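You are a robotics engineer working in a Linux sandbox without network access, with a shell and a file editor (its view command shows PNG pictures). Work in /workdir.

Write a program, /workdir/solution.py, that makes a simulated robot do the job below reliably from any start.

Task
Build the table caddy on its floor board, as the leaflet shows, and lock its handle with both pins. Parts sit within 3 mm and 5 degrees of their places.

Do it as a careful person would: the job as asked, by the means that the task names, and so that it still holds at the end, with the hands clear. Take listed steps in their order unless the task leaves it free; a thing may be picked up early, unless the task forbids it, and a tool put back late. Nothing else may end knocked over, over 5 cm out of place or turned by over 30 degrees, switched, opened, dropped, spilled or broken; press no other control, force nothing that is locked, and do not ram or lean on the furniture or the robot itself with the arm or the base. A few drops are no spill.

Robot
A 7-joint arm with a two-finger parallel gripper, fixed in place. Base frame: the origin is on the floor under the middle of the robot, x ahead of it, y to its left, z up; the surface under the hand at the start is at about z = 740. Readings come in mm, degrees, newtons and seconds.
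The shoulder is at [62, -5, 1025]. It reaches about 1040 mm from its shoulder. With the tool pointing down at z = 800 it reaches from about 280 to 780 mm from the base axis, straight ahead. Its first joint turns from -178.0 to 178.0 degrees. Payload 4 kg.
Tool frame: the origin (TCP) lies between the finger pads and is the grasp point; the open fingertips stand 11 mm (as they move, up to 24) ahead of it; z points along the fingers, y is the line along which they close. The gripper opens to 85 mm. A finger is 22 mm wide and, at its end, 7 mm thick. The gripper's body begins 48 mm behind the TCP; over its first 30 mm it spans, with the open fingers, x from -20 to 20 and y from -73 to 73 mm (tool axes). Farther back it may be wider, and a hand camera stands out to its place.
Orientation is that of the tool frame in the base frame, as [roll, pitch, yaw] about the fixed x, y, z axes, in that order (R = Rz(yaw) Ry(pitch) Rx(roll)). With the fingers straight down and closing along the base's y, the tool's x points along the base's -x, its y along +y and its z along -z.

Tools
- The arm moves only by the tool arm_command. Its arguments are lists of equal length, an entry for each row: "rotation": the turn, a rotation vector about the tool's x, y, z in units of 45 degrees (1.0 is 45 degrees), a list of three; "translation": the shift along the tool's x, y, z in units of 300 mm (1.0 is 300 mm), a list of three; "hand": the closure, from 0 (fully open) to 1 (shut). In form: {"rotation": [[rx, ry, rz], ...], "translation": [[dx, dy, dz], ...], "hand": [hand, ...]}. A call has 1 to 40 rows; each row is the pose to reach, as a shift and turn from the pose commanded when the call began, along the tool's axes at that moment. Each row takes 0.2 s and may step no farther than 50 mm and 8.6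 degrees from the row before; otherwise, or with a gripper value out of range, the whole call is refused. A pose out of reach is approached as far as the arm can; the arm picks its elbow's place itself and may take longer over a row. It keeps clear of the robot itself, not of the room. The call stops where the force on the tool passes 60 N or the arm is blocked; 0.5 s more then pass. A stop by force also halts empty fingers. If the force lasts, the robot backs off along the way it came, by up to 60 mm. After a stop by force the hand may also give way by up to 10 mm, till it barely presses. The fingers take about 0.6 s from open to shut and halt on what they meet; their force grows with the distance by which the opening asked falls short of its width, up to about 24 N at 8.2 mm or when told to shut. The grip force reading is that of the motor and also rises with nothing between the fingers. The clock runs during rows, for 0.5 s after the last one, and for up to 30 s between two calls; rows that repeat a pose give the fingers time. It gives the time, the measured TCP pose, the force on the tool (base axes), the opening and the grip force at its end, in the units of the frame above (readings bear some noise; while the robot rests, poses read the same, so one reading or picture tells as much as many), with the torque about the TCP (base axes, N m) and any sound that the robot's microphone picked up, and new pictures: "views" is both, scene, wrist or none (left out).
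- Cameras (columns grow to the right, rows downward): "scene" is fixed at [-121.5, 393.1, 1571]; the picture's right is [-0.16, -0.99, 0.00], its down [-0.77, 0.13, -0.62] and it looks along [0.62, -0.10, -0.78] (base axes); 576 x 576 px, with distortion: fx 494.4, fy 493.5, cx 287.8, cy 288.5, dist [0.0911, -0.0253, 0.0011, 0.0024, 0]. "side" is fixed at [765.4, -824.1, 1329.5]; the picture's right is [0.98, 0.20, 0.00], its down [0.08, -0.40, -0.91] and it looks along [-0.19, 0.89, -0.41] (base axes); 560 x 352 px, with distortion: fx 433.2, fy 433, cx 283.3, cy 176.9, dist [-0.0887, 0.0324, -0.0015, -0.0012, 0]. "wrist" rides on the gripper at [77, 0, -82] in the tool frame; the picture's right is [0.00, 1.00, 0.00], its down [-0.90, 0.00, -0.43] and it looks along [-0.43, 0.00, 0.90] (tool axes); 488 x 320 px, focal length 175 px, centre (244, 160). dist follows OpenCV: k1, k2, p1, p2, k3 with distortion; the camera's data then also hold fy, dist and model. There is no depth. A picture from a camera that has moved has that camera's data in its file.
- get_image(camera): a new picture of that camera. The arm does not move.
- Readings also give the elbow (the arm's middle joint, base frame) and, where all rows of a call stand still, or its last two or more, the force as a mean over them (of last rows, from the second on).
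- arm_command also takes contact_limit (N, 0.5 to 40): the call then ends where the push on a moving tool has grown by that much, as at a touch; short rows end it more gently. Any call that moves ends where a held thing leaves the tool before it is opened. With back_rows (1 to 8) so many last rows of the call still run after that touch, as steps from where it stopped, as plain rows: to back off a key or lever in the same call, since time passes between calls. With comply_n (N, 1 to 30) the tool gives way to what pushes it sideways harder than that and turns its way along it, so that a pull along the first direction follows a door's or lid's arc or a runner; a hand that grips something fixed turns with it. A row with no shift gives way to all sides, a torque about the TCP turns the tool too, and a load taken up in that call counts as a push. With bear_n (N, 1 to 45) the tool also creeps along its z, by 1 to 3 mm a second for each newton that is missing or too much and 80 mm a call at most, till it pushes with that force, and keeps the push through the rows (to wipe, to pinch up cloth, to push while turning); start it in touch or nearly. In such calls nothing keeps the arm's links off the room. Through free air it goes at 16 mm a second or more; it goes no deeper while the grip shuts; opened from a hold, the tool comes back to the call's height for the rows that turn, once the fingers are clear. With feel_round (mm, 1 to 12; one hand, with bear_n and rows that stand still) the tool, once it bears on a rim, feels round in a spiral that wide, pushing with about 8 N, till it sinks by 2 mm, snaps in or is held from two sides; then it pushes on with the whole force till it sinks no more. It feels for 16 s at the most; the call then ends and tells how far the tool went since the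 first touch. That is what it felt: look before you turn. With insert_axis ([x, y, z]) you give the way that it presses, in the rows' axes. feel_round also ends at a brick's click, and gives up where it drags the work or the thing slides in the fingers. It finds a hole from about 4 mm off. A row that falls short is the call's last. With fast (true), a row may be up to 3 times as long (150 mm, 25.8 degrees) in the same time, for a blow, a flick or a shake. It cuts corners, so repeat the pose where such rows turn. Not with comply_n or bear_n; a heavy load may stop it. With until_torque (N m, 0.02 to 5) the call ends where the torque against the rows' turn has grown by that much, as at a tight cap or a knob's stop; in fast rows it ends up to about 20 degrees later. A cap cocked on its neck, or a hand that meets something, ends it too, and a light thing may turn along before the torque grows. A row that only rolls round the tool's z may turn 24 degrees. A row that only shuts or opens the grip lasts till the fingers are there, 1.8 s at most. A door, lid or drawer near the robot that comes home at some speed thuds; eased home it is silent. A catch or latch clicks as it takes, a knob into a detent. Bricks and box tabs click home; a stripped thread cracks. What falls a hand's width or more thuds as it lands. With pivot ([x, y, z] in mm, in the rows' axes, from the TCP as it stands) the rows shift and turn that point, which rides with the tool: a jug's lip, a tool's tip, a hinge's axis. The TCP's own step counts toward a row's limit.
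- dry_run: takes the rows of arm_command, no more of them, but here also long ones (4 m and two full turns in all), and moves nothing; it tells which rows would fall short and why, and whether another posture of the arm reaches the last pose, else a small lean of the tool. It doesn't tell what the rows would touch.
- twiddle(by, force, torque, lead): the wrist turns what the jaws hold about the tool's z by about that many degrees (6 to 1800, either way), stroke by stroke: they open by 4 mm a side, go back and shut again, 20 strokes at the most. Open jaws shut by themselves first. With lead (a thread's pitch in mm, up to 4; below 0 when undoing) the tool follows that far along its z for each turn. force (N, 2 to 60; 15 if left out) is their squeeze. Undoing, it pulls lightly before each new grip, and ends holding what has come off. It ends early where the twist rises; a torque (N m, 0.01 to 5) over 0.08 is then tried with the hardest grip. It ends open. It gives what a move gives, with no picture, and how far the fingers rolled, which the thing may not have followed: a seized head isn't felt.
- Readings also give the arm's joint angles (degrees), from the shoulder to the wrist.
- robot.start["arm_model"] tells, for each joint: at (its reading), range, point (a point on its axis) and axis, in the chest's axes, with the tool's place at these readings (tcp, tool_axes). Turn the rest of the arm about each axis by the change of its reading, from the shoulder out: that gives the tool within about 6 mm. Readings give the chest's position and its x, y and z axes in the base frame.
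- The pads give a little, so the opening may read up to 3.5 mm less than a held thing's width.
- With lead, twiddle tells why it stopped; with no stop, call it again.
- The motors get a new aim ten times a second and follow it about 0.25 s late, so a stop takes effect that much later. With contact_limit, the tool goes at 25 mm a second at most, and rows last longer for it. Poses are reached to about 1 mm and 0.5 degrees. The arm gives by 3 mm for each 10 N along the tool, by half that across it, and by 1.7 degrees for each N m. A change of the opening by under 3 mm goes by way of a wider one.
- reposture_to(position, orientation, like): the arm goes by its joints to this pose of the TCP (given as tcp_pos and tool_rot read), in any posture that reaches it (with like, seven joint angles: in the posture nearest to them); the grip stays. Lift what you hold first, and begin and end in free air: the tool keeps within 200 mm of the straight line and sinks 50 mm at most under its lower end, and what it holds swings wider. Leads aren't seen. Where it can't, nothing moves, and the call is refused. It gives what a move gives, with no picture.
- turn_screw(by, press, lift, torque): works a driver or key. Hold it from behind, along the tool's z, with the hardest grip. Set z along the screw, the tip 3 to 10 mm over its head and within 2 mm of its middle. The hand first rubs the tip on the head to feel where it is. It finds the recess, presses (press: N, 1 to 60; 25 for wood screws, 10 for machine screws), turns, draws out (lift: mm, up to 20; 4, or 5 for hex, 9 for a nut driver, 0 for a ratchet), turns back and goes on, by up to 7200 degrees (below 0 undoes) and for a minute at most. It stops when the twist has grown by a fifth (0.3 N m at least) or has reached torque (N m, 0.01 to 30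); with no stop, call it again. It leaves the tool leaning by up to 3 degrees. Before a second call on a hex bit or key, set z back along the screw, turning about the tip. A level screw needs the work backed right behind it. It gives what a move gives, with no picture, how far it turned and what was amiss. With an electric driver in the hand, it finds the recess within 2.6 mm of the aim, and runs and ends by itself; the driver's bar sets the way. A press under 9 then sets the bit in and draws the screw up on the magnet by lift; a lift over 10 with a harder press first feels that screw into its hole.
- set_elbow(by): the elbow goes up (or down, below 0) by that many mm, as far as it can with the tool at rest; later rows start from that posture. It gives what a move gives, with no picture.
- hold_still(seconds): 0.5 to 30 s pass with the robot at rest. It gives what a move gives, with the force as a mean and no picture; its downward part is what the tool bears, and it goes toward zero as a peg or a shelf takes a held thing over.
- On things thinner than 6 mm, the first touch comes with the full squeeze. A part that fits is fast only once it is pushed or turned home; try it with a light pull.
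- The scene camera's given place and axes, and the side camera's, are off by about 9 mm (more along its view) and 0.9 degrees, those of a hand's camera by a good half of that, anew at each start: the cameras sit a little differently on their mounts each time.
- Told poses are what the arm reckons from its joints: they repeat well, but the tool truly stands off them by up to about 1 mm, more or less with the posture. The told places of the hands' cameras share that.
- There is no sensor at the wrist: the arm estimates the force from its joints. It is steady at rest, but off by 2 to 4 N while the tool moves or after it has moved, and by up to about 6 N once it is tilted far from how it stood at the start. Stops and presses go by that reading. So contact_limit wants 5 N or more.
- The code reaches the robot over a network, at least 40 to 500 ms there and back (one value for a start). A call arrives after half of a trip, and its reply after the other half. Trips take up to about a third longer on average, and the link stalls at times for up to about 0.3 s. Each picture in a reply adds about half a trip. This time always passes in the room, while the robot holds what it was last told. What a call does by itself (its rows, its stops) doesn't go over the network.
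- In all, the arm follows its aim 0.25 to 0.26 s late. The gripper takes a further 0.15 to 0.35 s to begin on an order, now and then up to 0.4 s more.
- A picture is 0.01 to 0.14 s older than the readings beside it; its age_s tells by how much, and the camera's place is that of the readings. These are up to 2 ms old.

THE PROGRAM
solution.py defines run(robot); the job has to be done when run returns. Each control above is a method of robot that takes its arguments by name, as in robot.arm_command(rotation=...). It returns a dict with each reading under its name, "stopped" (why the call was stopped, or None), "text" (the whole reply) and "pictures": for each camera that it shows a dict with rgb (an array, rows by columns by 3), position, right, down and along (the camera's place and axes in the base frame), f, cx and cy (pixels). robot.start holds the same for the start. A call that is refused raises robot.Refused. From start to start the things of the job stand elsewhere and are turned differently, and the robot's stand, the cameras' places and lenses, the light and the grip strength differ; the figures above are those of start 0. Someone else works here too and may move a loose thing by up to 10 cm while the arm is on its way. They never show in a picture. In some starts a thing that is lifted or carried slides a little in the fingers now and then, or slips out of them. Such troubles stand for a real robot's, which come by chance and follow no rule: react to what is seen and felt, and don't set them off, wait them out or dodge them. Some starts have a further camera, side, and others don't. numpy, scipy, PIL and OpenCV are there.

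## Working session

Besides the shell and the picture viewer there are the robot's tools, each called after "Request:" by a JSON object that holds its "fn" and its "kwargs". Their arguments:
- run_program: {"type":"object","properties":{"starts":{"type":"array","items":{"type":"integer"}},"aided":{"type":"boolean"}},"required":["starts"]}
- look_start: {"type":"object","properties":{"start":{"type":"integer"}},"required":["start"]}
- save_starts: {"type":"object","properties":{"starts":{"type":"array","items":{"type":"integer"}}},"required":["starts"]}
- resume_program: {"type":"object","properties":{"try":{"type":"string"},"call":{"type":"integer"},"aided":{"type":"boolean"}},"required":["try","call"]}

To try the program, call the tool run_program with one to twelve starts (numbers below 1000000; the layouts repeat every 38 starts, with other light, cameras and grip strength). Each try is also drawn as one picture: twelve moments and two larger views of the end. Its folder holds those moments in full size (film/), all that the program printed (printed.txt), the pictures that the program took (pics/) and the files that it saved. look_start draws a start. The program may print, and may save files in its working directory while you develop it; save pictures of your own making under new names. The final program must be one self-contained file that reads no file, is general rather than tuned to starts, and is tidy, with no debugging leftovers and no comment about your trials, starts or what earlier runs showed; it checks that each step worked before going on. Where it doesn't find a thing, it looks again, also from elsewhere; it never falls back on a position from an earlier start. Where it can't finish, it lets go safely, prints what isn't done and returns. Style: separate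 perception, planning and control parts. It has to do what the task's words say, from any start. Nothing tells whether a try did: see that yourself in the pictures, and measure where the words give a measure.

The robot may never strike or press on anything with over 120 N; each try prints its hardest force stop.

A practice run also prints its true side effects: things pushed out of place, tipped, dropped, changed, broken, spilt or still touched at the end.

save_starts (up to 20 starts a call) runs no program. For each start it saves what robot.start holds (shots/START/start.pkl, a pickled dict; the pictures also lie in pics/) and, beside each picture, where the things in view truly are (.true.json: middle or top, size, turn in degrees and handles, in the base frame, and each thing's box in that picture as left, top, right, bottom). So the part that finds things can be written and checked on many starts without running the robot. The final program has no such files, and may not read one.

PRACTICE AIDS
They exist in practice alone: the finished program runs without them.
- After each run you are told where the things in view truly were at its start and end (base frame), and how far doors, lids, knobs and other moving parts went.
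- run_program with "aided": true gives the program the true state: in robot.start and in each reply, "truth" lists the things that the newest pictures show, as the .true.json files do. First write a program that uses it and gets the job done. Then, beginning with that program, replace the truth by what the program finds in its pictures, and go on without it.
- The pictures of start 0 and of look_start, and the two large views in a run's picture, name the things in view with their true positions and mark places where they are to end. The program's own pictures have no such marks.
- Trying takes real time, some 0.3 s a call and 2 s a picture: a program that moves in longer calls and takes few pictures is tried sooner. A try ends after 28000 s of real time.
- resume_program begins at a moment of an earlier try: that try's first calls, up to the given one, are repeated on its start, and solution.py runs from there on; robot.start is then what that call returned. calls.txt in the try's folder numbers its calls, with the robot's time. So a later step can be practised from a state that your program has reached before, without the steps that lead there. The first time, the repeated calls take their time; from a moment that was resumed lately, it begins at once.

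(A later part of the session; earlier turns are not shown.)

```bash
cd /workdir; cat src/g_job.py
```

```text
# ======================================================================================
# The job
# ======================================================================================

STEPS = {END_BOARD: "both end boards", RAIL: "both side rails", DIVIDER: "the divider", BAR: "the handle bar",
         PIN: "both pins"}
BALANCED_X = SLOT_X - 3     # the middle of a bar that is balanced in one end board
MOST_SETBACKS = 50
MOST_MOVES = 100


class Job(Worker):
    """The leaflet's steps, in their order."""

    def __init__(self, robot):
        super().__init__(robot)
        self.first_views = [self.view(name, picture) for name, picture in robot.start["pictures"].items()]
        self.centrings = 0

    # ---- finding things

    def survey(self):
        """Finds everything on the table and corrects the cameras' places."""
        scene, arm = self.scene, self.arm
        camera = next(view for view in self.first_views if view.name == "scene").pose
        spot = apply(camera, Z * (TABLE_Z - camera[2, 3]) / camera[2, 2])
        spot = scene.floor_guesses(self.first_views, spot, 450)[0][:3, 3]
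        arm.glide(shifted(arm.pose, (LOOKOUT_Z - arm.pose[2, 3]) * Z), step=30)
        if self.contorted():
            self.straighten_arm()
        side = np.sign(arm.joints[6])
        for scale in (1.0, 1.0, 0.85, 1.15):
            views = []
            for swing, roll, inward in ((0, 150, 0.9), (-8, 70, 1), (8, -70, 1)):
                with contextlib.suppress(Trouble):
                    beside = apply(flat(0, 0, 0, swing * side), spot) * inward * scale
                    views += self.look_from_above(beside, roll * side)
            if len(views) > len(scene.mounts):
                if scene.align_cameras(views, spot) and np.linalg.norm(scene.floor.middle() - spot) < 130:
                    break
                spot = scene.floor.middle()
            side = -side
        else:
            raise GiveUp("the floor board is nowhere to be seen")
        for body in (scene.kits["end kit"], scene.leaflet, scene.kits["rail kit"], scene.bar):
            if not scene.find(body, views, scene.floor.middle(), 520):
                body.put(scene.floor.pose)
                self.seek(body, views)
            scene.calibrate(views)
        for roll in (-140, -50, 45, 140):
            with contextlib.suppress(Trouble):
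                self.travel(self.lookout(scene.floor.middle(), 900, roll * side))
                views += self.look(["wrist"])
        scene.calibrate(views)

    # ---- what is done and what is not

    def sitter(self, shape, parent, local):
        """The part that sits in a seat, if any."""
        for part in self.scene.parts.values():
            if part.shape is shape and part.parent is parent:
                gaps = [gap(part.local @ twin, local) for twin in shape.twins]
                if any(distance < 3 and angle < 5 for distance, angle in gaps):
                    return part
        return None

    def open_seats(self, shape):
        return [seat for seat in self.scene.seats(shape) if not self.sitter(shape, *seat)]

    def spare(self, shape):
        seated = [self.sitter(shape, *seat) for seat in self.scene.seats(shape)]
        return [part for part in self.scene.parts.values() if part.shape is shape and part not in seated]

    def undone(self):
        return [shape for shape in STEPS if self.open_seats(shape)]

    def off_centre(self, limit, most_tries):
        """Whether the handle bar is to be centred once more."""
        return abs(self.scene.bar.local[0, 3]) > limit and self.centrings < most_tries

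    # ---- the steps

    def fetch(self, parts, goals):
        """Gets one of the parts into the hand, a loose one first. Returns the station that it is to be brought to."""
        choices = [[self.held]] if self.held else [[part for part in parts if (part.parent is None) is loose]
                                                   for loose in (True, False)]
        for choice in filter(None, choices):
            move = self.planner.next_move(choice, goals, self.grasp if self.held else None)
            if move:
                if not self.held:
                    self.take(*move[:2])
                return move[2]
        raise Stuck(f"no way to bring the {(self.held or parts[0]).name} to its place")

    def fit_part(self, shape):
        """Puts an end board, a slat or a pin in from above. A pin leans away from the end board till it is past it."""
        goals = [[Station(local, parent, depth=SEAT_DEPTH[shape], lean=Y * 5 * np.sign(local[0, 3]) * (shape is PIN))]
                 for parent, local in self.open_seats(shape)]
        self.put(self.fetch(self.spare(shape), goals))

    def start_handle(self):
        """Pushes the bar through one end board till it is balanced there."""
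        floor, bar = self.scene.floor, self.scene.bar
        entries = [Station(flat(-side * BALANCED_X, 0, HOLE_Z), floor, side * X, depth=134) for side in (1, -1)]
        station = self.fetch([bar], [entries])
        if station.parent is not floor:
            return self.put(station)
        self.hover(station)
        self.enter_hole(station)
        self.slide(station)
        self.let_go(station)

    def push_handle(self):
        """Takes the bar that hangs in an end board and pushes it on: through the other one, or just to the middle."""
        floor, bar = self.scene.floor, self.scene.bar
        offset, begin = bar.local[0, 3], Station(bar.local, floor)
        target = np.sign(offset) * BALANCED_X if abs(offset) > BALANCED_X + 15 else 0.0
        level = min((flat(target, 0, HOLE_Z) @ twin for twin in BAR.twins), key=lambda seat: gap(seat, bar.local)[1])
        home = Station(level, floor, -np.sign(offset) * X, depth=36, run=abs(offset - target))
        grasp = self.planner.cheapest(bar, *self.planner.taking(bar), [home])[1]
        if grasp is None:
            raise Stuck("no way to push the handle bar through")
        self.take(bar, grasp)
        self.measure_hold(home, self.look())
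        if not target and abs(offset) > 55:
            self.slide(Station(shifted(level, -45 * home.local_way), floor, home.local_way))
        if not target and abs(offset) > 25:
            try:
                self.enter_hole(home)
            except Trouble:
                if self.held:       # back to where it is balanced
                    self.ease_to(self.carrying(begin.pose))
                    self.let_go(begin)
                raise
        self.centrings += abs(offset) <= 25
        self.slide(home)
        if not target:
            self.rock(home, 9.0 if len(self.scene.family(bar)) == 1 else 2.5)
        self.let_go(home)
        if not target:
            views = self.look_from_above(floor.middle(), 80 * np.sign(self.arm.joints[6]))
            self.check_on(bar, views, bar_shifted=True)

    def next_step(self):
        """Does the next move that the leaflet asks for. Returns False if there is none."""
        bar, undone = self.scene.bar, self.undone()
        if not undone:
            return False
        if bar.parent is self.scene.floor and bar.local[2, 2] < 0:      # the face that lies on top takes the pins
            bar.put(bar.pose @ pose(rotation=turn(X * 180)), bar.parent)
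        if self.held and self.held.shape is not undone[0]:
            self.set_down()
        elif undone[0] is PIN and len(self.open_seats(PIN)) == 2 and not self.held and self.off_centre(1.3, 2):
            self.push_handle()
        elif undone[0] is not BAR:
            self.fit_part(undone[0])
        elif bar.parent is self.scene.floor:
            self.push_handle()
        else:
            self.start_handle()
        return True

    def centre_handle(self):
        """Sets the pinned bar right if the pins have drawn it aside. Returns whether it was touched."""
        if self.off_centre(1.6, 4):
            with contextlib.suppress(Stuck):
                self.push_handle()
                return True
        return False

    def inspect(self):
        """Checks each part of the caddy from above, with the hand well clear."""
        floor, side = self.scene.floor, np.sign(self.arm.joints[6])
        views = self.look_from_above(floor.middle(), 80 * side) + self.look_from_above(floor.middle(), -80 * side)
        for part in self.scene.parts.values():
            if not self.scene.confirmed(views, [part]) or part.shape is END_BOARD:
                self.check_on(part, views, bar_shifted=True)

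    def recover(self, trouble):
        """Finds again whatever has moved or is lost; after other trouble, checks on everything."""
        scene = self.scene
        if self.held is scene.bar and len(scene.bearings()):
            self.leave_threaded()
        lost = [body for body in (scene.floor, *scene.parts.values()) if body not in scene.things()]
        if isinstance(trouble, Moved):
            lost += [trouble.body] * (trouble.body not in lost)
        elif self.held and (isinstance(trouble, Stuck) or self.grasp.rough
                            or isinstance(trouble, Slipped) and self.held.shape is PIN):
            return self.get_rid_of_part()
        elif not lost:
            views = self.look_from_above(scene.floor.middle(), 60 * np.sign(self.arm.joints[6]))
            if self.held:
                if not scene.follow_hold(self.held, views).seen:
                    return self.get_rid_of_part()
                self.grasp = Grasp(self.held.shape, inverse(self.held.anchor), self.grasp.width)
            roots = {part.lineage()[-1] for part in scene.parts.values()} - {scene.hand} | {scene.floor}
            lost = [root for root in scene.things() if root in roots
                    and (not scene.follow_up(root, views, bar_shifted=True)
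                         or isinstance(trouble, Stuck) and root in scene.parts.values())]
        for body in lost:
            self.seek(body)

    def build(self):
        trouble, setbacks = None, 0
        for _ in range(MOST_MOVES):
            try:
                if trouble:
                    self.recover(trouble)
                    trouble = None
                if not self.next_step():
                    self.inspect()
                    if not self.undone() and not self.centre_handle():
                        return
            except Trouble as setback:
                trouble, setbacks = setback, setbacks + setback.weight
                if isinstance(setback, Stuck):
                    self.planner.failures.clear()
                elif not isinstance(setback, Moved):
                    self.planner.failures.append(self.aim)
                if setbacks > MOST_SETBACKS:
                    break
        raise GiveUp(str(trouble or "the parts do not stay in their places"))

    def set_down(self):
        """Puts the held part into a holder or onto the table."""
        rest = self.planner.cheapest(self.held, [self.grasp], np.zeros(1), self.planner.rests(self.held))[2]
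        if rest is None:
            raise Stuck(f"no place to set the {self.held.name} down")
        self.put(rest)

    def get_rid_of_part(self):
        """Lays the held part down as it hangs in the fingers."""
        places = self.planner.open_places(self.held, [self.held.pose[:3, :3]])
        station = self.planner.cheapest(self.held, [self.grasp], np.zeros(1), places)[2]
        spot, ground = self.planner.free_spots(self.held, 1)[0]
        self.lay_down(station or Station(resting_pose(self.held.shape, self.held.pose[:3, :3], ground + 20, spot)))

    def stand_down(self):
        """Puts down whatever is held and takes the hand away."""
        for way in (self.set_down, self.get_rid_of_part):
            with contextlib.suppress(Trouble):
                if self.held:
                    way()
        with contextlib.suppress(Trouble):
            self.travel(self.lookout(self.arm.pose[:3, 3], LOOKOUT_Z, 0))


def run(robot):
    job = Job(robot)
    try:
        job.survey()
        job.build()
        print("The caddy is built and its handle is locked with both pins.")
    except (GiveUp, Trouble) as reason:
        job.stand_down()
        print(f"Stopped: {reason}. Not fitted: {', '.join(STEPS[shape] for shape in job.undone()) or 'nothing'}.")
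```

```bash
cd /workdir; cat src/d_scene.py | head -c 29800
```

```text
Sighting = collections.namedtuple("Sighting", "merit share frame parent")
Hold = collections.namedtuple("Hold", "seen slid unclear")

GROUNDS = (0, 9, 16)    # the table, a parts board and the floor board
ON_TABLE = spread((9, 9, 0.2), (0.03, 0.03, 3))
AT_REST = spread((1.5, 1.5, 0.7), (0.08, 0.08, 0.4))
HELD = spread((0.6, 0.4, 0.8), (0.3, 0.6, 0.3))    # of a held part: y between the pads, z downward
PIN_HELD = spread((0.6, 0.4, 0.25), (0.3, 0.6, 0.3))
EDGE_ON = spread((0.1, 0.4, 0.1), (0.3, 0.05, 0.3))    # where the pictures don't show how it hangs between the pads
THREADED = spread((0.6, 0.4, 0.3), (0.3, 1.0, 0.3))    # of the held bar about a hole that it runs through
SLID = spread((3, 0.4, 6), (0.3, 4, 0.3))
PIN_SLID = spread((0.6, 0.4, 6), (0.3, 0.8, 0.3))  # a pin is too small to show more than how low it hangs
SLIDES = [(0, 0), (12, 0), (12, 8), (12, -8), (22, 0),     # how far a held part may have dropped and swung
          *((5, side * swing) for swing in (16, 28, 42) for side in (1, -1))]
LEAST_SLIDE = 3.2
MOST_DOUBT = 0.65       # of the sideways place of a held part's lower end
PLAY = {END_BOARD: spread((0.15, 0.15, 0.1), (0.4, 0.1, 0.2)), RAIL: spread((0.3, 0.2, 0.1), (0.5, 0.05, 0.1)),
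        DIVIDER: spread((0.3, 0.2, 0.1), (0.5, 0.1, 0.2)), BAR: spread((1.0, 0.3, 0.3), (0.5, 0.1, 0.1)),
        PIN: spread(0.3, 1.0)}                      # of a part in its holder or its seat
DRAGGED = spread((9, 0.7, 0.01), (0.01, 0.01, 0.5))    # of the caddy while the bar is pushed into it
RACKING = spread(0.01, (1.5, 0.01, 0.01))          # of an end board while the handle bar is pushed through it


def resting_turns(shape):
    """The ways in which a loose part can lie, apart from turns about the vertical."""
    slat = (X * 90, X * 0, X * 180)
    ways = {END_BOARD: slat[:1], RAIL: slat, DIVIDER: slat, BAR: slat[1:2], PIN: (X * 90, Y * 90)}
    return [turn(way) for way in ways[shape]]


def resting_pose(shape, rotation, ground, spot=(0, 0)):
    """The pose of a shape that is turned so and rests on the ground with its middle over a spot."""
    middle = rotation @ shape.middle
    return pose((spot[0] - middle[0], spot[1] - middle[1], ground - (shape.corners @ rotation[2]).min()), rotation)


def tipped(local, angle):
    """The pose of a part on a parts board, tipped toward one of its faces."""
    foot = np.append(local[:2, 3], 8)
    return pose(foot, turn(np.cross(Z, local[:3, 1]) * angle)) @ pose(-foot) @ local


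def tipped_bar(x):
    """The pose in which the bar hangs in the end boards with its middle at this place along the floor board."""
    hole = np.array([np.sign(x) * SLOT_X, 0, HOLE_Z])
    droop = 5 * np.sign(x - hole[0]) if abs(x) > 35 and abs(x - hole[0]) > 8 else 0
    return pose(hole, turn(Y * droop)) @ pose((x - hole[0]) * X)


def flipped_poses(shape, frame):
    """A pose turned about the shape's long axis or end for end, through its middle."""
    turns = [shape.long_axis * angle for angle in (90, 180, 25, -25)] + [Y * 180] * (shape in (END_BOARD, PIN))
    return [frame @ pose(shape.middle, turn(vector)) @ pose(-shape.middle) for vector in turns]


def is_level(frame):
    return np.abs(frame[2, :3]).max() > 0.9998


def loose_play(frame):
    """The spread of a loose part's pose; a level one stays level."""
    upright = np.abs(frame[2, :3]) > 0.9
    return spread(np.where(upright, 0.3, 1.5), np.where(upright, 2.0, 0.15)) if is_level(frame) else spread(1.5, 1.0)


def lying_poses(shape):
    """Poses of a part that lies on the table or on one of the boards."""
    return [resting_pose(shape, rotation, TABLE_Z + ground) for rotation in resting_turns(shape) for ground in GROUNDS]


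class Scene:
    """What is known of the things on the table and of the cameras."""

    def __init__(self, start, hand):
        self.hand = hand
        self.grip = Body("grip", None, parent=self.hand)      # takes up whatever a held part has slid
        self.floor = Body("floor board", FLOOR)
        self.leaflet = Body("leaflet", LEAFLET)
        self.bar = Body("handle bar", BAR)
        self.kits = {name: Body(name, shape) for name, shape in KITS.items()}
        self.parts = {name: Body(name, shape, local, self.kits[kit]) for name, (shape, kit, local) in PARTS.items()}
        self.parts[self.bar.name] = self.bar
        self.placed = set()
        self.empty_spots = []       # where the fingers have closed on nothing
        self.mounts = {name: Body(name, None) for name in start["pictures"]}
        self.usual = {}

    def things(self):
        bodies = [self.floor, self.leaflet, *self.kits.values(), *self.parts.values()]
        return [body for body in bodies if body.lineage()[-1] in self.placed or self.hand in body.lineage()]

    def family(self, head):
        return [head] + [part for part in self.parts.values() if head in part.lineage()[1:]]

    def in_hand(self, part):
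        return inverse(self.hand.pose) @ part.pose

    def view(self, name, picture, robot_boxes):
        view = View(name, picture, self.mounts[name], robot_boxes)
        self.usual.setdefault(name, usual_colour(view))
        return view

    def support(self, views, bodies):
        return edge_support(views, bodies, self.things())

    def confirmed(self, views, bodies, share=0.6):
        """Whether the pictures together show these bodies where they are thought to be, or one of them clearly does."""
        shares, tried = np.transpose([self.support([view], bodies) for view in views])
        return shares @ tried >= share * tried.sum() >= share * 12 or np.any((shares > 0.88) & (tried >= 40))

    def fit(self, views, tracked, freedom, search=False):
        """Fits some bodies; the fixed cameras give a little, as the arm's told pose is a little off."""
        slack = {view.slack: spread(0.15, 0.03) if view.name == "wrist" else spread(1.0, 0.04) for view in views}
        return fit_edges(views, tracked, self.things(), {**slack, **freedom}, search)

    def half_threaded(self):
        """Whether the handle bar hangs in just one end board."""
        return self.bar.parent is self.floor and abs(self.bar.local[0, 3]) > 25

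    def play(self, part):
        """The spread of a part's pose in its holder or seat. A half threaded bar can pivot about its hole."""
        if part is self.bar and self.half_threaded():
            sway = 0.5 + abs(abs(part.local[0, 3]) - SLOT_X) / 30
            return spread((3, sway, sway), (0.7, 2, 2))
        return PLAY[part.shape]

    def follow_up(self, body, views, bar_shifted=False):
        """Corrects the pose of a thing at rest, and of what it sits in. Returns whether it is there."""
        root, things, bar = body.lineage()[-1], self.things(), self.bar
        family = self.family(root)
        saved = [member.local for member in family]
        for looseness in (1, 4):
            for member in family[1:]:
                member.local = member.anchor
            own = AT_REST * looseness
            if root in self.parts.values():
                own = loose_play(root.pose) if root.shape is PIN and looseness == 1 else spread(1.5, 1.0) * looseness
            if looseness > 1:
                search_edges(views, family, things, {root: own})
            for member in family[1:] if root is self.floor else []:
                if member is bar and (bar_shifted or self.half_threaded()):
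                    search_edges(views, [bar], things, {bar: self.play(bar) + 2 * np.eye(6)[0]})
                elif member.shape is END_BOARD and bar.parent is self.grip:
                    search_edges(views, [member], things, {member: RACKING})
            freedom = {root: own, **{member: self.play(member) for member in family[1:]}}
            self.fit(views, family, freedom)
            if bar in family[1:] and self.family(bar) == [bar] and self.read_bar_shift(views):
                self.fit(views, family, freedom)
            covered = len(self.family(body)) > 1 and self.support(views, [body])[1] < 12    # what sits in it will do
            if (covered or self.confirmed(views, [body], 0.7)) and self.confirmed(views, family, 0.72):
                if bar in family[1:]:
                    bar.anchor = shifted(bar.anchor, (bar.local - bar.anchor)[0, 3] * X)
                return True
            for member, local in zip(family, saved):
                member.local = local
        return False

    def follow_drag(self, views):
        """Corrects the pose of the caddy that the bar may have taken along. Returns how far it has gone."""
        before = self.floor.pose
        search_edges(views, self.family(self.floor), self.things(), {self.floor: DRAGGED})
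        if not self.follow_up(self.floor, views):
            self.floor.put(before)
            if not self.follow_up(self.floor, views):
                return np.inf
        return gap(before, self.floor.pose)[0]

    def hang(self, part, drop=0.0, swing=0.0, pivot=None):
        """Puts a held part back at its anchor in the hand, or so much lower and swung.

        The grip's z points downward, and its origin is the TCP unless another pivot is given.
        """
        down = -self.hand.pose[2, :3]
        origin = (0, 0, 0) if pivot is None else apply(inverse(self.hand.pose), pivot)
        self.grip.local = pose(origin, turn(Y * np.degrees(np.arctan2(down[0], down[2]))))
        part.parent = self.grip
        part.local = pose(drop * Z, turn(Y * swing)) @ inverse(self.grip.local) @ part.anchor

    def bearings(self):
        """The middles of those holes in the end boards that the bar runs through."""
        holes = apply(self.floor.pose, [(x, 0, HOLE_Z) for x in (-SLOT_X, SLOT_X)])
        along, across, up = apply(inverse(self.bar.pose), holes).T
        return holes[(np.abs(along) < 118) & (np.hypot(across, up) < 6)]

    def follow_hold(self, part, views, refine=True):
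        """Corrects where a part sits in the fingers.

        Tells whether it is seen there, whether it has slid, and whether the pictures leave its swing unclear.
        """
        bearings = self.bearings() if part is self.bar else []
        if len(bearings):
            self.hang(part, pivot=bearings.mean(0))
            self.fit(views, [part], {self.grip: THREADED / len(bearings) ** 2})
            return Hold(self.confirmed(views, [part], 0.5), False, False)
        best, change, doubt, before = 0.0, np.eye(4), 0.0, (self.grip.local, part.local)
        length = self.hand.pose[2, 3] - apply(part.pose, part.shape.corners)[:, 2].min()
        for drop, swing in SLIDES[:1 if part.shape is PIN else None]:
            self.hang(part, drop, swing)
            left = self.fit(views, [part], {self.grip: PIN_SLID if part.shape is PIN else SLID}, search=True)
            shares, tried = np.transpose([self.support([view], [part]) for view in views])
            weights = np.minimum(tried, 30)
            merit = shares @ weights / max(weights.sum(), 12) - 0.06 * bool(drop or swing)
            if merit > max(best, 0.5):
                best, change = merit, in_pad_plane(self.in_hand(part) @ inverse(part.anchor))
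                doubt = np.radians(left[self.grip][4]) * length
            if best > 0.84:
                break
        corners, unclear = apply(part.anchor, part.shape.corners), doubt > MOST_DOUBT and part.shape is not PIN
        slid = np.linalg.norm(apply(change, corners) - corners, axis=1).max() > LEAST_SLIDE + 4 * doubt * unclear
        if slid:
            part.anchor = change @ part.anchor
        if slid or refine:
            self.hang(part)
            self.fit(views, [part], {self.grip: PIN_HELD if part.shape is PIN else EDGE_ON if unclear else HELD})
        else:
            self.grip.local, part.local = before
        return Hold(best > 0, slid, unclear)

    def seats(self, shape):
        """The leaflet's places for a shape, as (parent, pose in it)."""
        return [(self.bar if shape is PIN else self.floor, local) for local in SEATS[shape]]

    def holders(self, shape, leaning=False):
        """The places on the parts boards that hold a shape upright, as (parent, pose in it, depth).

        A slat also stands on end in any slot that takes it. With `leaning`, the ways to lean there are listed too.
        """
        places = [(kit, local, HOLDER_DEPTH[shape], 6 * (shape is END_BOARD))
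                  for own, kit, local in PARTS.values() if own is shape]
        if shape in (RAIL, DIVIDER):
            places += [(kit, foot @ pose(shape.high[0] * Z, turn(Y * angle)), depth, lean)
                       for kit, foot, depth, lean in STANDS for angle in (90, -90)]
        return [(self.kits[kit], tipped(local, angle), depth) for kit, local, depth, lean in places
                for angle in {0, lean * leaning, -lean * leaning}]

    def vacant(self, frame, part):
        """Whether no other part stands where this one would be."""
        others = Boxes.join(other.boxes() for other in self.things()
                            if other is not part and other in self.parts.values())
        return part.shape.boxes.grown(-1.5).moved(frame).clearance(others) > 0

    def find(self, body, views, centre, radius):
        """Searches the pictures for a thing and whatever sits in it. Returns whether it was found."""
        before, family, is_part = body.pose, self.family(body), body in self.parts.values()
        body.put(before)
        self.placed.discard(body)
        masks = {view: edge_mask(view, self.things()) for view in views}
        evidence = Evidence(views, self.things(), body.shape, self.usual) if is_part else None

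        def tried_out(colour, frame, parent=None):
            body.put(frame)
            everything = self.things() + family
            freedom = ON_TABLE if not is_part else spread(2, 3) if parent else spread(5, 4)
            fit_edges(views, family, everything, {body: freedom}, search=True, reaches=(2.5, 1.5))
            shares, tried = np.transpose([edge_support([view], family, everything, masks) for view in views])
            share, sunk = shares @ tried / max(tried.sum(), 1), self.sunk(body) if is_part else 0
            sound = share > (0.7 if parent else 0.55) and tried.sum() >= 20
            if is_part:
                colour = evidence.covered(body.middle()[None], body.pose[None, :3, :3])[0]
                witnesses = {view if view.name == "wrist" else view.name
                             for view, count in zip(views, shares * tried) if count > 8}
                sound = (sound and len(witnesses) > 1 and colour > -0.1 and sunk < 20 * (share - 0.5)
                         and self.borne(body))
            misses = sum(np.linalg.norm(spot - body.middle()) < 20 for spot in self.empty_spots)
            merit = share + 0.3 * colour + 0.04 * bool(parent) - 0.01 * sunk - 0.12 * misses - (not sound)
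            return Sighting(merit, share * sound, body.pose, parent)

        def best_of(sightings):
            return sorted(sightings, key=lambda sighting: -sighting.merit)[:3]

        seeds = lying_poses(body.shape) if is_part else [flat(0, 0, TABLE_Z - body.shape.low[2])]
        guesses = self.by_colour(body, views, seeds, centre, radius)
        guesses += [(0, *place) for place in (self.landings(body, before) if is_part else [])]
        best = best_of(tried_out(*guess) for guess in guesses)
        if is_part and (body.shape is PIN or not best or best[0].share < 0.9):
            best = best_of(best + [tried_out(0, frame) for frame in search_poses(evidence, centre, radius, 14)])
            for sighting in [sighting for sighting in best if sighting.parent is None]:
                best += [tried_out(0, frame) for frame in flipped_poses(body.shape, sighting.frame)]
        best = [sighting for sighting in best_of(best) if sighting.merit > 0.55]
        body.put(*((best[0].frame, best[0].parent) if best else (before,)))
        if best:
            self.placed.add(body)
            if body is self.bar and not body.parent:
                self.read_bar_roll(views)
            if body.shape is PIN and not body.parent:
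                self.level(body, views)
        return bool(best)

    def level(self, part, views):
        """Sets a small part square on the table or a board, if the pictures allow that."""
        free, share = part.pose, self.support(views, [part])[0]
        upright = np.abs(free[2, :3]).argmax()
        up = free[:3, upright] * np.sign(free[2, upright])
        rotation = turn(np.degrees(np.cross(up, Z))) @ free[:3, :3]
        frame = min((resting_pose(part.shape, rotation, TABLE_Z + ground + 0.3, part.middle()) for ground in GROUNDS),
                    key=lambda frame: gap(frame, free)[0])
        if up[2] > 0.97 and gap(frame, free)[0] < 5:
            part.put(frame)
            self.fit(views, [part], {part: loose_play(frame)})
            part.put(part.pose if self.support(views, [part])[0] > share - 0.1 else free)

    def review(self, views):
        """Looks for what a falling part may have knocked aside. What shows nowhere else is taken to be covered up."""
        for body in self.things():
            share, tried = self.support(views, [body])
            if share < 0.62 and tried > 40 and body is not self.leaflet and self.hand not in body.lineage():
                if not self.follow_up(body, views):
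                    state = body.local, body.anchor, body.parent
                    if not self.find(body, views, body.middle(), 160):
                        body.local, body.anchor, body.parent = state
                        self.placed.add(body)

    def landings(self, part, before):
        """Where a lost part may sit, as (pose, parent): in a holder, in a seat, or straight under where it was."""
        sockets = [place[:2] for place in self.holders(part.shape, leaning=True)
                   if np.linalg.norm((place[0].pose @ place[1] - before)[:2, 3]) < 120]
        sockets += self.seats(part.shape)
        if part is self.bar and np.linalg.norm((inverse(self.floor.pose) @ before)[1:3, 3] - (0, HOLE_Z)) < 25:
            sockets += [(self.floor, tipped_bar(x)) for x in range(-200, 201, 16)]
        places = [(parent.pose @ local, parent) for parent, local in sockets
                  if parent in self.things() and (part is self.bar or self.vacant(parent.pose @ local, part))]
        others = Boxes.join([TABLE] + [thing.boxes() for thing in self.things()])
        falls = (shifted(before, -drop * Z) for drop in range(0, 500, 3))
        fallen = next((frame for frame in falls if part.shape.boxes.moved(frame).clearance(others) < 1), before)
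        return places + [(fallen, None)]

    def sunk(self, part):
        """How deep a part seems to be in the table or in another thing."""
        others = Boxes.join([TABLE] + [thing.boxes() for thing in self.things() if part not in thing.lineage()])
        return max(0.0, -part.boxes().clearance(others))

    def borne(self, part):
        """Whether a part is over the table, and on it or on a thing that can bear it."""
        others = [thing.boxes() for thing in self.things() if thing is not self.leaflet and part not in thing.lineage()]
        place = apply(inverse(self.leaflet.pose), part.middle()[None])
        over_table = self.leaflet not in self.placed or TABLE_TOP.distance_to(place * (1, 1, 0))[0] < 30
        return over_table and part.boxes().clearance(Boxes.join([TABLE] + others)) < 12

    def by_colour(self, body, views, seeds, centre, radius):
        """The likeliest places where a thing lies in one of the seed poses, as (how well the colours fit, pose)."""
        members = [(member.shape, inverse(body.pose) @ member.pose) for member in self.family(body)
                   if member.shape.wood != "board" and (member is body or member.shape is not PIN)]
        covers = Boxes.join(thing.boxes() for thing in self.things()
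                            if thing.shape.wood != "board" and (thing is not self.floor or body.shape.wood == "orange"))
        headings = bearing(centre) + np.array([-160, -20]) if body is self.leaflet else (0, 360)    # it faces the robot
        proposals = [proposal for seed in seeds if members
                     for proposal in propose(views, self.usual, members, seed, centre, radius, covers, 6, headings)]
        chosen = []
        for colour, frame in sorted(proposals, key=lambda proposal: -proposal[0]):
            alike = [np.linalg.norm(apply(frame, body.shape.middle) - apply(other, body.shape.middle)) < 25
                     for _, other in chosen]
            if colour > 0.25 and sum(alike) < 5:
                chosen.append((colour, frame))
        return chosen[:10]

    def locate(self, body, views, centre, radius):
        """Confirms a thing where it was, else finds it or what it sits in elsewhere. Returns whether it is known."""
        root = body.lineage()[-1]
        if root in self.placed and self.follow_up(body, views, bar_shifted=True):
            return True
        if root is not body and not (root in self.placed and self.follow_up(root, views)):
            return self.find(root, views, centre, radius) and self.follow_up(body, views)
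        return self.find(body, views, centre, radius)

    def hole_darkness(self, views, axis, shifts):
        """How dark the bar is where pin holes along an axis would be, for each of some shifts along its length.

        Returns the darkness and the sharpness of each sight of a hole, the latter 0 where it is hidden.
        """
        solids, sights = solids_of(thing for thing in self.things() if thing is not self.bar), []
        for view, end, side in itertools.product(views, (-1, 1), (-1, 1)):
            ring = np.array([0 * X, end * 8 * X, -end * 8 * X, 5.8 * np.cross(X, axis), -5.8 * np.cross(X, axis)])
            spots = apply(self.bar.pose, np.outer(end * PIN_X + shifts, X)[:, None] + ring + side * 8.1 * axis)
            sight = view.pose[:3, 3] - spots[len(shifts) // 2, 0]
            sharpness = view.focal[0] * (side * self.bar.pose[:3, :3] @ axis) @ sight / (sight @ sight)
            if sharpness > 0.1:
                seen = view.sees(spots.reshape(-1, 3), solids).reshape(len(shifts), -1)
                seen[:, 3:] &= sharpness > 0.4
                level = np.log(lookup(view.image, view.project(spots)[0]).mean(2) + 4)
                telling = seen[:, 0] & seen[:, 1] & (seen.sum(1) > 2)
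                darkness = np.where(seen, level, np.inf)[:, 1:].min(1) - level[:, 0]
                sights.append((np.where(telling, darkness, 0), telling * sharpness))
        return np.reshape(sights, (-1, 2, len(shifts))).transpose(1, 0, 2)

    def read_bar_roll(self, views):
        """Turns the model of the bar by a quarter if its holes show in the other pair of faces."""
        means = []
        for axis in (Z, Y):
            darkness, sharpness = self.hole_darkness(views, axis, np.zeros(1))
            means.append(np.average(darkness, weights=sharpness ** 2) if sharpness.any() else 0.15)
        if means[1] > means[0]:
            self.bar.put(self.bar.pose @ pose(rotation=turn(X * 90)), self.bar.parent)

    def read_bar_shift(self, views):
        """Moves the model of the bar along its length, if its ends and holes clearly show elsewhere.

        Returns whether they do.
        """
        bar, local, shifts, outlines = self.bar, self.bar.local, np.arange(-44.0, 45.0), []
        darkness = np.convolve(self.hole_darkness(views, Z, shifts)[0].clip(0, 0.8).sum(0), np.ones(5) / 5, "same")
        for shift in shifts[::2]:
            bar.local = local @ pose(shift * X)
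            share, tried = self.support(views, [bar])
            outlines.append((share - 0.75) * tried)
        merits = np.interp(shifts, shifts[::2], outlines) + 8 * np.minimum(darkness, 1)
        elsewhere = merits.max() > merits[np.abs(shifts) < 2.5].max() + 4
        bar.local = local @ pose(elsewhere * shifts[merits.argmax()] * X)
        return elsewhere

    def mount_spread(self, name):
        return spread(5, 0.6) if name == "wrist" else spread(12, 1.0)

    def floor_guesses(self, views, centre, radius):
        """Poses at which the colours suggest the floor board, well apart from each other and the likeliest first."""
        seed, guesses = flat(0, 0, TABLE_Z - FLOOR.low[2]), []
        for _, frame in propose(views, self.usual, [(FLOOR, np.eye(4))], seed, centre, radius, Boxes.join([]), 40):
            if all(gap(frame, other)[0] > 80 for other in guesses):
                guesses.append(frame)
        return guesses[:4]

    def align_cameras(self, views, around):
        """A first correction of each camera's place, from the floor board. Returns whether the board was found.

        If it was not, it is left at its likeliest place.
        """
        wrist_views, wrist = [view for view in views if view.name == "wrist"], self.mounts["wrist"]
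        floor, misses = [self.floor], []
        for guess in self.floor_guesses(views, around, 450):
            self.floor.put(self.floor_guesses(wrist_views, guess[:3, 3], 60)[0])
            fit_edges(wrist_views, floor, floor, {self.floor: ON_TABLE, wrist: self.mount_spread("wrist")}, True)
            shares = [edge_support([view], floor, floor)[0] for view in wrist_views]
            if min(shares) > 0.7:
                break
            misses.append((sum(shares), self.floor.pose))
            wrist.local = np.eye(4)
        else:
            self.floor.put(max(misses, key=lambda miss: miss[0])[1])
            return False
        self.placed.add(self.floor)
        for name, mount in self.mounts.items():
            own = [view for view in views if view.name == name]
            if mount is not wrist and own:
                fit_edges(own, floor, floor, {mount: self.mount_spread(name)}, True)
        return True

    def calibrate(self, views):
        """Fits all that was found and the cameras' mounts to all these pictures together."""
        things = self.things()
        for name, mount in self.mounts.items():
            own = [view for view in views if view.name == name]
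            if name != "wrist" and own:
                fit_edges(own, things, things, {mount: self.mount_spread(name) / 2}, True)
        freedom = {body: spread(3, 2) if body is self.bar else ON_TABLE for body in things if body.parent is None}
        freedom.update({mount: self.mount_spread(name) for name, mount in self.mounts.items()})
        freedom.update({view.slack: spread(0.35, 0.04) for view in views if view.name == "wrist"})
        fit_edges(views, things, things, freedom, reaches=(4, 2.5, 1.5, 1.3))
```

```bash
cd /workdir; sed -n '/^def search_edges/,$p' src/b_fit.py; cat src/c_find.py
```

```text
def search_edges(views, tracked, everything, freedom):
    """Tries thousands of moves of the bodies in `freedom` (Body: spread) and makes the one that hits most edges."""
    unknowns, deviation = list(freedom), np.concatenate(list(freedom.values()))
    samples = visible_edges(views, tracked, everything)
    if not samples:
        return
    random, reach = np.random.default_rng(0), 40
    rows = np.concatenate([s.jacobian(unknowns) for s in samples]) * deviation
    strength = np.concatenate([np.minimum(s.profile(reach)[2] / 0.2, 1) * (0.5 + 0.5 * s.outline[:, None])
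                               for s in samples])
    chosen = random.permutation(np.nonzero(np.linalg.norm(rows, axis=1) > 0.5)[0])[:500]
    if len(chosen) < 6:
        return
    rows, strength = rows[chosen], strength[chosen].astype(np.float32)
    trials = np.vstack([np.zeros(len(deviation)), 1.3 * random.normal(size=(4000, len(deviation)))])
    for pixels in (5.0, 3.0, 2.0, 1.2, 0.7, 0.4):
        blurred = cv2.GaussianBlur(strength, (41, 1), max(pixels, 1.0))
        columns = np.clip(np.round(2 * trials @ rows.T + strength.shape[1] // 2).astype(int), 0, strength.shape[1] - 1)
        merit = blurred[np.arange(len(rows)), columns].mean(1) - 0.003 * np.sum(trials ** 2, axis=1)
        best = trials[np.argsort(-merit)[:40]]
        shape = np.linalg.inv(rows.T @ rows / len(rows) / (0.6 * pixels) ** 2 + 6 * np.eye(len(deviation)))
        noise = random.normal(size=(1600, len(deviation))) @ np.linalg.cholesky(shape).T
        trials = np.vstack([best, np.repeat(best, 40, axis=0) + noise])
    move_by(unknowns, best[0] * deviation)


def fit_edges(views, tracked, everything, freedom, search=False, reaches=(3, 2, 1.3)):
    """Moves the bodies and cameras in `freedom` (Body: spread) till the tracked edges lie on those in the pictures.

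    Returns the remaining standard deviations of each of them.
    """
    unknowns = list(freedom)
    prior = [body.local.copy() for body in unknowns]
    stiffness = np.concatenate(list(freedom.values())) ** -2.0
    normal_matrix = np.diag(stiffness)
    if search:
        search_edges(views, tracked, everything, freedom)
    for reach in reaches:
        samples = visible_edges(views, tracked, everything)
        for _ in range(2 if samples else 0):
            offsets, contrast = np.concatenate([s.measure(reach) for s in samples], axis=1)
            rows = np.concatenate([s.jacobian(unknowns) for s in samples])
            variance = (0.15 + 0.02 / np.maximum(contrast, 1e-3)) ** 2
            variance += np.concatenate([s.shared_variance for s in samples])
            changes = [inverse(start) @ body.local for start, body in zip(prior, unknowns)]
            drift = np.concatenate([np.r_[c[:3, 3], turn_vector(c[:3, :3])] for c in changes])
            step = np.zeros(len(stiffness))
            for width in (1.0, 0.5, 0.3, 0.3):
                weights = (contrast > 0.04) / variance / (1 + ((offsets - rows @ step) / (width * reach)) ** 2) ** 2
                normal_matrix = rows.T @ (rows * weights[:, None]) + np.diag(stiffness)
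                step = np.linalg.solve(normal_matrix, rows.T @ (weights * offsets) - stiffness * drift)
            move_by(unknowns, step)
    return dict(zip(unknowns, np.sqrt(np.diag(np.linalg.inv(normal_matrix))).reshape(-1, 6)))


def edge_mask(view, bodies):
    """1 where an edge of these bodies runs through the picture, else 0."""
    mask = np.zeros(view.rgb.shape[:2], np.float32)
    for samples in visible_edges([view], bodies, bodies) if bodies else []:
        strokes = samples.pixels[:, None] + np.array([[-1.5], [1.5]]) * samples.tangent[:, None]
        cv2.polylines(mask, np.round(strokes).astype(np.int32), False, 1)
    return cv2.GaussianBlur(mask, (3, 3), 0)


def edge_support(views, bodies, everything, masks=None):
    """The share of these bodies' outlines that the pictures confirm, and how many points were tried.

    `masks` gives, for each view, the edges that other things account for; these prove nothing.
    """
    found = tried = 0
    for samples in visible_edges(views, bodies, everything):
        offset, contrast = samples.measure(1.5)
        telling = samples.outline & (lookup(masks[samples.view], samples.pixels[None])[0] < 0.3 if masks else True)
        found += np.sum((np.clip(contrast / 0.08, 0, 1) * (np.abs(offset) < 0.8 + 0.5 * samples.blur))[telling])
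        tried += np.sum(telling)
    return found / max(tried, 1), tried


LOOK_ALIKES = {"orange": ["orange", "paper", "dark"], "dark": ["dark", "paper"], "pale": ["pale", "yellow", "paper"],
               "yellow": ["pale", "yellow", "paper"]}


def colour_features(view):
    """Warmth (red over blue), brightness and redness (red over what the warmth accounts for) of each pixel, in logs."""
    red, green, blue = np.log(cv2.GaussianBlur(view.image, (0, 0), 0.7) + 4).transpose(2, 0, 1)
    return red - blue, (red + green + blue) / 3, cv2.GaussianBlur(red - 1.92 * green + 0.92 * blue, (0, 0), 0.8)


def usual_colour(view):
    """The colour features of the table, which fills most of the middle of a distant picture."""
    rows, columns = (slice(n // 5, n - n // 5) for n in view.rgb.shape[:2])
    return tuple(np.median(feature[rows, columns]) for feature in colour_features(view))


@functools.lru_cache(32)
def wood_likeness(view, wood, usual):
    """For each pixel, from 0 to about 1, how much it looks like this wood."""
    warmth, brightness, redness = (feature - level for feature, level in zip(colour_features(view), usual))
    if wood == "orange":
        return np.clip((warmth - 0.15) / 0.35, 0, 1)
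    if wood == "dark":
        return np.clip((redness - 0.02) / 0.09, 0, 1.5) * np.clip((0.2 - brightness) / 0.4, 0, 1)
    if wood == "paper":
        return np.clip((0.03 - warmth) / 0.15, 0, 1) * np.clip((brightness + 0.3) / 0.4, 0, 1)
    if wood == "lit":       # the top faces of the pale and the yellow parts
        return np.clip((brightness + 0.3) / 0.5, 0, 2.5) * np.clip((0.55 - warmth) / 0.2, 0, 1)
    yellowness = (-0.008 - cv2.GaussianBlur(redness, (0, 0), 1.0)) / 0.04
    return np.clip(yellowness + np.clip(brightness / 1.2, 0, 0.5), 0, 1) * np.clip((0.62 - warmth) / 0.15, 0, 1)


def uncovered(view, boxes):
    """1 where none of the boxes shows in the picture, else 0."""
    mask = np.ones(view.rgb.shape[:2], np.float32)
    for corners in view.project(boxes.corners())[0].reshape(-1, 8, 2):
        corners = corners[corners[:, 0] > -5e3]
        if len(corners) > 2:
            cv2.fillConvexPoly(mask, cv2.convexHull(np.round(corners).astype(np.int32)), 0)
    return mask


def probes(shape, frame, count=60):
    """Points on the most telling face of a shape, and points just around that face."""
    axes = frame[:3, :3] @ shape.boxes.axes[0]
    corners = shape.corners @ shape.boxes.axes[0]
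    low, high = corners.min(0), corners.max(0)
    normal = np.argmax((1 if shape.wood in ("orange", "paper") else np.abs(axes[2])) / (high - low))
    border = np.clip(0.08 * np.median(high - low), 6, 16)
    ranges = [np.arange(a - border + 1, b + border, max(2.0, border / 3)) for a, b in zip(low, high)]
    ranges[normal] = [high[normal] if axes[2, normal] > 0 else low[normal]]
    grid = np.stack(np.meshgrid(*ranges), axis=-1).reshape(-1, 3)
    distance = shape.boxes.distance_to(grid @ shape.boxes.axes[0].T)
    points = grid @ axes.T + frame[:3, 3]
    random = np.random.default_rng(0)
    return [random.permutation(points[chosen])[:count] for chosen in (distance < 0.5, distance > border / 2)]


def propose(views, usual, members, seed, centre, radius, covers, count, headings=(0, 360)):
    """The likeliest poses of a rigid group, found by its colours.

    `members` lists (shape, pose in the group); `seed` is the group's pose at x = y = 0 before it is turned about
    the vertical within `headings`; `covers` are boxes whose pixels say nothing. Returns (score, pose), best first.
    """
    cell, level_step = 4.0, 4.0
    points, weights, woods = [], [], []
    for shape, local in members:
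        for sign, group in zip((1, -1), probes(shape, seed @ local, 120 // len(members))):
            points += list(group)
            weights += [sign / len(group) / len(members)] * len(group)
            woods += ["lit" if shape.wood in ("pale", "yellow") else shape.wood] * len(group)
    points = np.array(points)
    extent = np.linalg.norm(points[:, :2], axis=1).max()
    pad, size = int(extent / cell) + 2, 2 * int(radius / cell) + 1
    ticks = cell * (np.arange(size + 2 * pad) - pad - size // 2)
    ground = np.stack(np.meshgrid(centre[0] + ticks, centre[1] + ticks, indexing="ij"), axis=-1)
    if np.ptp(points[:, 2]) > 60:
        level_step = 12.0
    keys = [(wood, level_step * round(z / level_step)) for wood, z in zip(woods, points[:, 2])]
    masks = [uncovered(view, Boxes.join([covers, view.robot_boxes])) for view in views]
    pictures = {wood: [np.dstack([wood_likeness(view, wood, usual[view.name]) * mask, mask])
                       for view, mask in zip(views, masks)] for wood in set(woods)}
    plans = {}
    for wood, z in set(keys):
        total = np.zeros(ground.shape, np.float32)
        for view, picture in zip(views, pictures[wood]):
            pixels = view.project(np.dstack([ground, np.full(ground.shape[:2], z)]))[0].astype(np.float32)
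            total += cv2.remap(picture, pixels, None, cv2.INTER_LINEAR)
        plans[wood, z] = (total[..., 0] + 0.04) / (total[..., 1] + 0.1)
    yaws = np.arange(*headings, 360 / np.clip(extent, 24, 120))
    scores = np.zeros((len(yaws), size, size), np.float32)
    for score, yaw in zip(scores, yaws):
        cells = np.round(points @ turn(Z * yaw).T / cell).astype(int) + pad
        for (i, j, _), key, weight in zip(cells, keys, weights):
            score += np.float32(weight) * plans[key][i:i + size, j:j + size]
    found = []
    for _ in range(count):
        k, i, j = np.unravel_index(scores.argmax(), scores.shape)
        found.append((scores[k, i, j], flat(*ground[i + pad, j + pad], 0, yaws[k]) @ seed))
        scores[np.abs(wrap(yaws - yaws[k])) < 20, max(i - 5, 0):i + 6, max(j - 5, 0):j + 6] = -1
    return found


def render(view, things):
    """The depth of the table and the known things at each pixel, and which wood shows there."""
    pixels = np.dstack(np.meshgrid(*map(np.arange, view.size))).astype(np.float32)
    matrix = np.vstack([np.column_stack([np.diag(view.focal), view.centre]), Z])
    plane = cv2.undistortPoints(pixels.reshape(-1, 1, 2), matrix, view.distortion).reshape(pixels.shape)
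    rays, eye = plane @ view.pose[:3, :2].T + view.pose[:3, 2], view.pose[:3, 3]
    depth = (TABLE_Z - eye[2]) / np.minimum(rays[..., 2], -0.01)
    woods = np.full(depth.shape, "table", "U6")
    for thing in things:
        boxes = thing.boxes()
        outlines = view.project(boxes.corners())[0].reshape(-1, 8, 2)
        for centre, half, axes, outline in zip(boxes.centre, boxes.half, boxes.axes, outlines):
            if outline.min() < -5e3 < outline.max():
                outline = np.array([(0, 0), view.size])
            (left, top), (right, bottom) = np.clip([outline.min(0) - 2, outline.max(0) + 3], 0, view.size).astype(int)
            window = np.s_[top:bottom, left:right]
            limits = (np.array([-half, half]) - (eye - centre) @ axes)[:, None, None] / (rays[window] @ axes + 1e-12)
            enter, leave = limits.min(0).max(2), limits.max(0).min(2)
            hit = (0 < enter) & (enter < leave) & (enter < depth[window])
            depth[window][hit], woods[window][hit] = enter[hit], thing.shape.wood
    return depth, woods


class Votes:
    """Where a picture shows a wood that the known things do not account for (1), or shows that it is not there (-1)."""

    def __init__(self, view, things, wood, usual):
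        self.view, (self.depth, woods) = view, render(view, things)
        clear = uncovered(view, view.robot_boxes)
        corners = Boxes.join(thing.boxes() for thing in things).corners() * (1, 1, 0) + TABLE_Z * Z
        among = view.project(np.random.default_rng(0).choice(corners, (2, 1500)).mean(0))[0]
        columns, rows = among[view.shows(among)].astype(int).T
        table = (woods[rows, columns] == "table") & (clear[rows, columns] > 0)
        if table.sum() > 30:
            usual = tuple(np.median(feature[rows[table], columns[table]]) for feature in colour_features(view))
        alike = cv2.dilate(np.isin(woods, LOOK_ALIKES[wood]).astype(np.uint8), np.ones((4, 4)))
        likeness, smooth = wood_likeness(view, wood, usual), cv2.GaussianBlur(view.image, (0, 0), 0.8)
        slope = np.hypot(*(np.linalg.norm(np.gradient(smooth, axis=axis), axis=2) for axis in (0, 1)))
        strange = cv2.dilate(likeness, np.ones((3, 3))) * (cv2.dilate(edge_mask(view, things), np.ones((3, 3))) < 0.2)
        edges = np.clip(slope / (smooth.mean(2) + 40) / 0.05 - 0.5, 0, 1) * np.minimum(strange, 1) * clear
        edges[woods == "paper"] = 0      # the leaflet's drawings
        self.edges = cv2.GaussianBlur(cv2.dilate(edges, np.ones((2, 2))), (0, 0), 1.2)
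        self.faces = np.minimum(2 * likeness - 1, 1 - alike) * clear

    def at(self, points, votes):
        """The votes for these points; 0 for those that the picture does not show."""
        pixels, local = self.view.project(points)
        columns, rows = np.moveaxis(np.clip(np.round(pixels), 0, self.view.size - 1).astype(int), -1, 0)
        return votes[rows, columns] * (self.view.shows(pixels, 0) & (local[..., 2] < self.depth[rows, columns] + 5))


class Evidence:
    """What the colours in some pictures say of a lost part."""

    def __init__(self, views, things, shape, usual):
        self.shape, names = shape, [view.name for view in views]
        self.voters = [Votes(view, things, shape.wood, usual[view.name]) for view in views]
        self.weights = [1.0 if name == "wrist" else 1 / names.count(name) for name in names]

    def hull(self, points):
        """For each point, how clearly several pictures show the part's wood there."""
        votes = np.array([weight * voter.at(points, np.minimum(voter.faces + voter.edges, 1))
                          for voter, weight in zip(self.voters, self.weights)])
        return np.maximum(votes.sum(0) + np.minimum(votes, 0).sum(0) - 1.05, 0)

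    def covered(self, middles, rotations):
        """For each pose, how much of that wood the part covers, less what else it covers; about 1 at best."""
        points, facing, rim = (vectors @ rotations.transpose(0, 2, 1) for vectors in skin_of(self.shape))
        points, rim = points + middles[:, None], rim + middles[:, None]
        total = 0
        for voter, weight in zip(self.voters, self.weights):
            shown = np.maximum(np.einsum("nki,ni->nk", facing, unit(voter.view.pose[:3, 3] - middles)), 0)
            faces, edges = shown * voter.at(points, voter.faces), voter.at(rim, voter.edges)
            total += weight * (4 * faces.mean(1) + edges.mean(1))
        return total / sum(self.weights) - 0.03 * np.maximum(TABLE_Z - 3 - points[..., 2].min(1), 0)


@functools.cache
def skin_of(shape, count=140):
    """Points spread evenly over a shape's surface, their normals, and points along its edges; all from its middle."""
    random, boxes = np.random.default_rng(0), shape.boxes
    areas = boxes.half.prod(1, keepdims=True) / boxes.half
    box, axis = np.divmod(random.choice(areas.size, 4000, p=areas.ravel() / areas.sum()), 3)
    normals = np.eye(3)[axis] * random.choice((-1, 1), (4000, 1))
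    local = np.where(normals, normals, random.uniform(-1, 1, (4000, 3))) * boxes.half[box]
    points, normals = (np.einsum("nij,nj->ni", boxes.axes[box], vectors) for vectors in (local, normals))
    points += boxes.centre[box]
    outer = boxes.distance_to(points + normals) > 0.7
    points, normals, chosen = points[outer], normals[outer], [0]
    distance = np.full(len(points), np.inf)
    while len(chosen) < count:
        opposite = normals @ normals[chosen[-1]] < -0.5
        distance = np.minimum(distance, np.linalg.norm(points - points[chosen[-1]], axis=1) + 40 * opposite)
        chosen.append(distance.argmax())
    marks = np.cumsum([0, *np.linalg.norm(shape.edges[:, 1] - shape.edges[:, 0], axis=1)])
    edge, share = np.divmod(np.interp(np.linspace(0, marks[-1], count // 2, False), marks, range(len(marks))), 1)
    ends = shape.edges[edge.astype(int)]
    rim = ends[:, 0] + share[:, None] * (ends[:, 1] - ends[:, 0])
    return points[chosen] - shape.middle, normals[chosen], rim - shape.middle


def search_poses(evidence, centre, radius, count):
    """The poses, however tilted, in which a lost part covers most of the wood that is unaccounted for.

    They start out along lines between points that several pictures vote for.
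    """
    random, shape = np.random.default_rng(0), evidence.shape
    skin, length = skin_of(shape)[0], np.max(shape.high - shape.low)
    cell = max(3.0, radius / 55)
    ticks = np.arange(-radius, radius + 1, cell)
    heights = TABLE_Z + np.arange(3, 200, cell)
    grid = np.stack(np.meshgrid(centre[0] + ticks, centre[1] + ticks, heights), axis=-1).reshape(-1, 3)
    chances = evidence.hull(grid) ** 2
    if np.count_nonzero(chances) < 3:
        return []
    hull = grid[random.choice(len(grid), 500, p=chances / chances.sum())] + random.uniform(-cell, cell, (500, 3)) / 2
    pairs = cKDTree(hull).query_pairs(0.9 * length, output_type="ndarray")
    apart = np.linalg.norm(hull[pairs[:, 0]] - hull[pairs[:, 1]], axis=1)
    chances = np.minimum(apart, length / 2) / np.bincount(pairs.ravel())[pairs].sum(1)
    first, second = hull[random.permuted(pairs[random.choice(len(pairs), 6000, p=chances / chances.sum())], axis=1).T]
    along = unit(second - first)
    across = unit(np.cross(along, random.normal(size=along.shape)))
    rotations = np.roll(np.stack([along, across, np.cross(along, across)], axis=-1), shape.long_axis.argmax(), axis=-1)
    spare = length - np.linalg.norm(second - first, axis=1, keepdims=True)
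    middles = (first + second) / 2 + along * spare * random.uniform(-0.5, 0.5, spare.shape)
    scores = evidence.covered(middles, rotations)
    for keep, size in zip((120, 90, 70, 50, 40, 30, 30, count), (0.05, 0.04, 0.03, 0.02, 0.014, 0.01, 0.007, 0)):
        ranks, chosen = scores.copy(), []
        marks = (middles[:, None] + skin[:8] @ rotations.transpose(0, 2, 1)).reshape(len(ranks), -1)
        while len(chosen) < keep:       # the best, but not all at one place
            chosen.append(ranks.argmax())
            ranks -= 1.2 / keep * (np.linalg.norm(middles - middles[chosen[-1]], axis=1) < length / 2)
            ranks[np.linalg.norm(marks - marks[chosen[-1]], axis=1) < 0.2 * length] = -np.inf
        middles, rotations, scores = middles[chosen], rotations[chosen], scores[chosen]
        if size:
            steps = size * random.normal(size=(2, keep, 24, 3)) * random.uniform(0.3, 1.3, (2, keep, 24, 1))
            steps[:, :, 0] = 0
            turns = Rotation.from_rotvec((steps[1] * (2.5 + 8 * shape.long_axis)).reshape(-1, 3)).as_matrix()
            middles = (middles[:, None] + steps[0] * length).reshape(-1, 3)
            rotations = np.repeat(rotations, 24, axis=0) @ turns
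            scores = evidence.covered(middles, rotations)
    return [pose(middle, rotation) @ pose(-shape.middle) for middle, rotation in zip(middles, rotations)]
```

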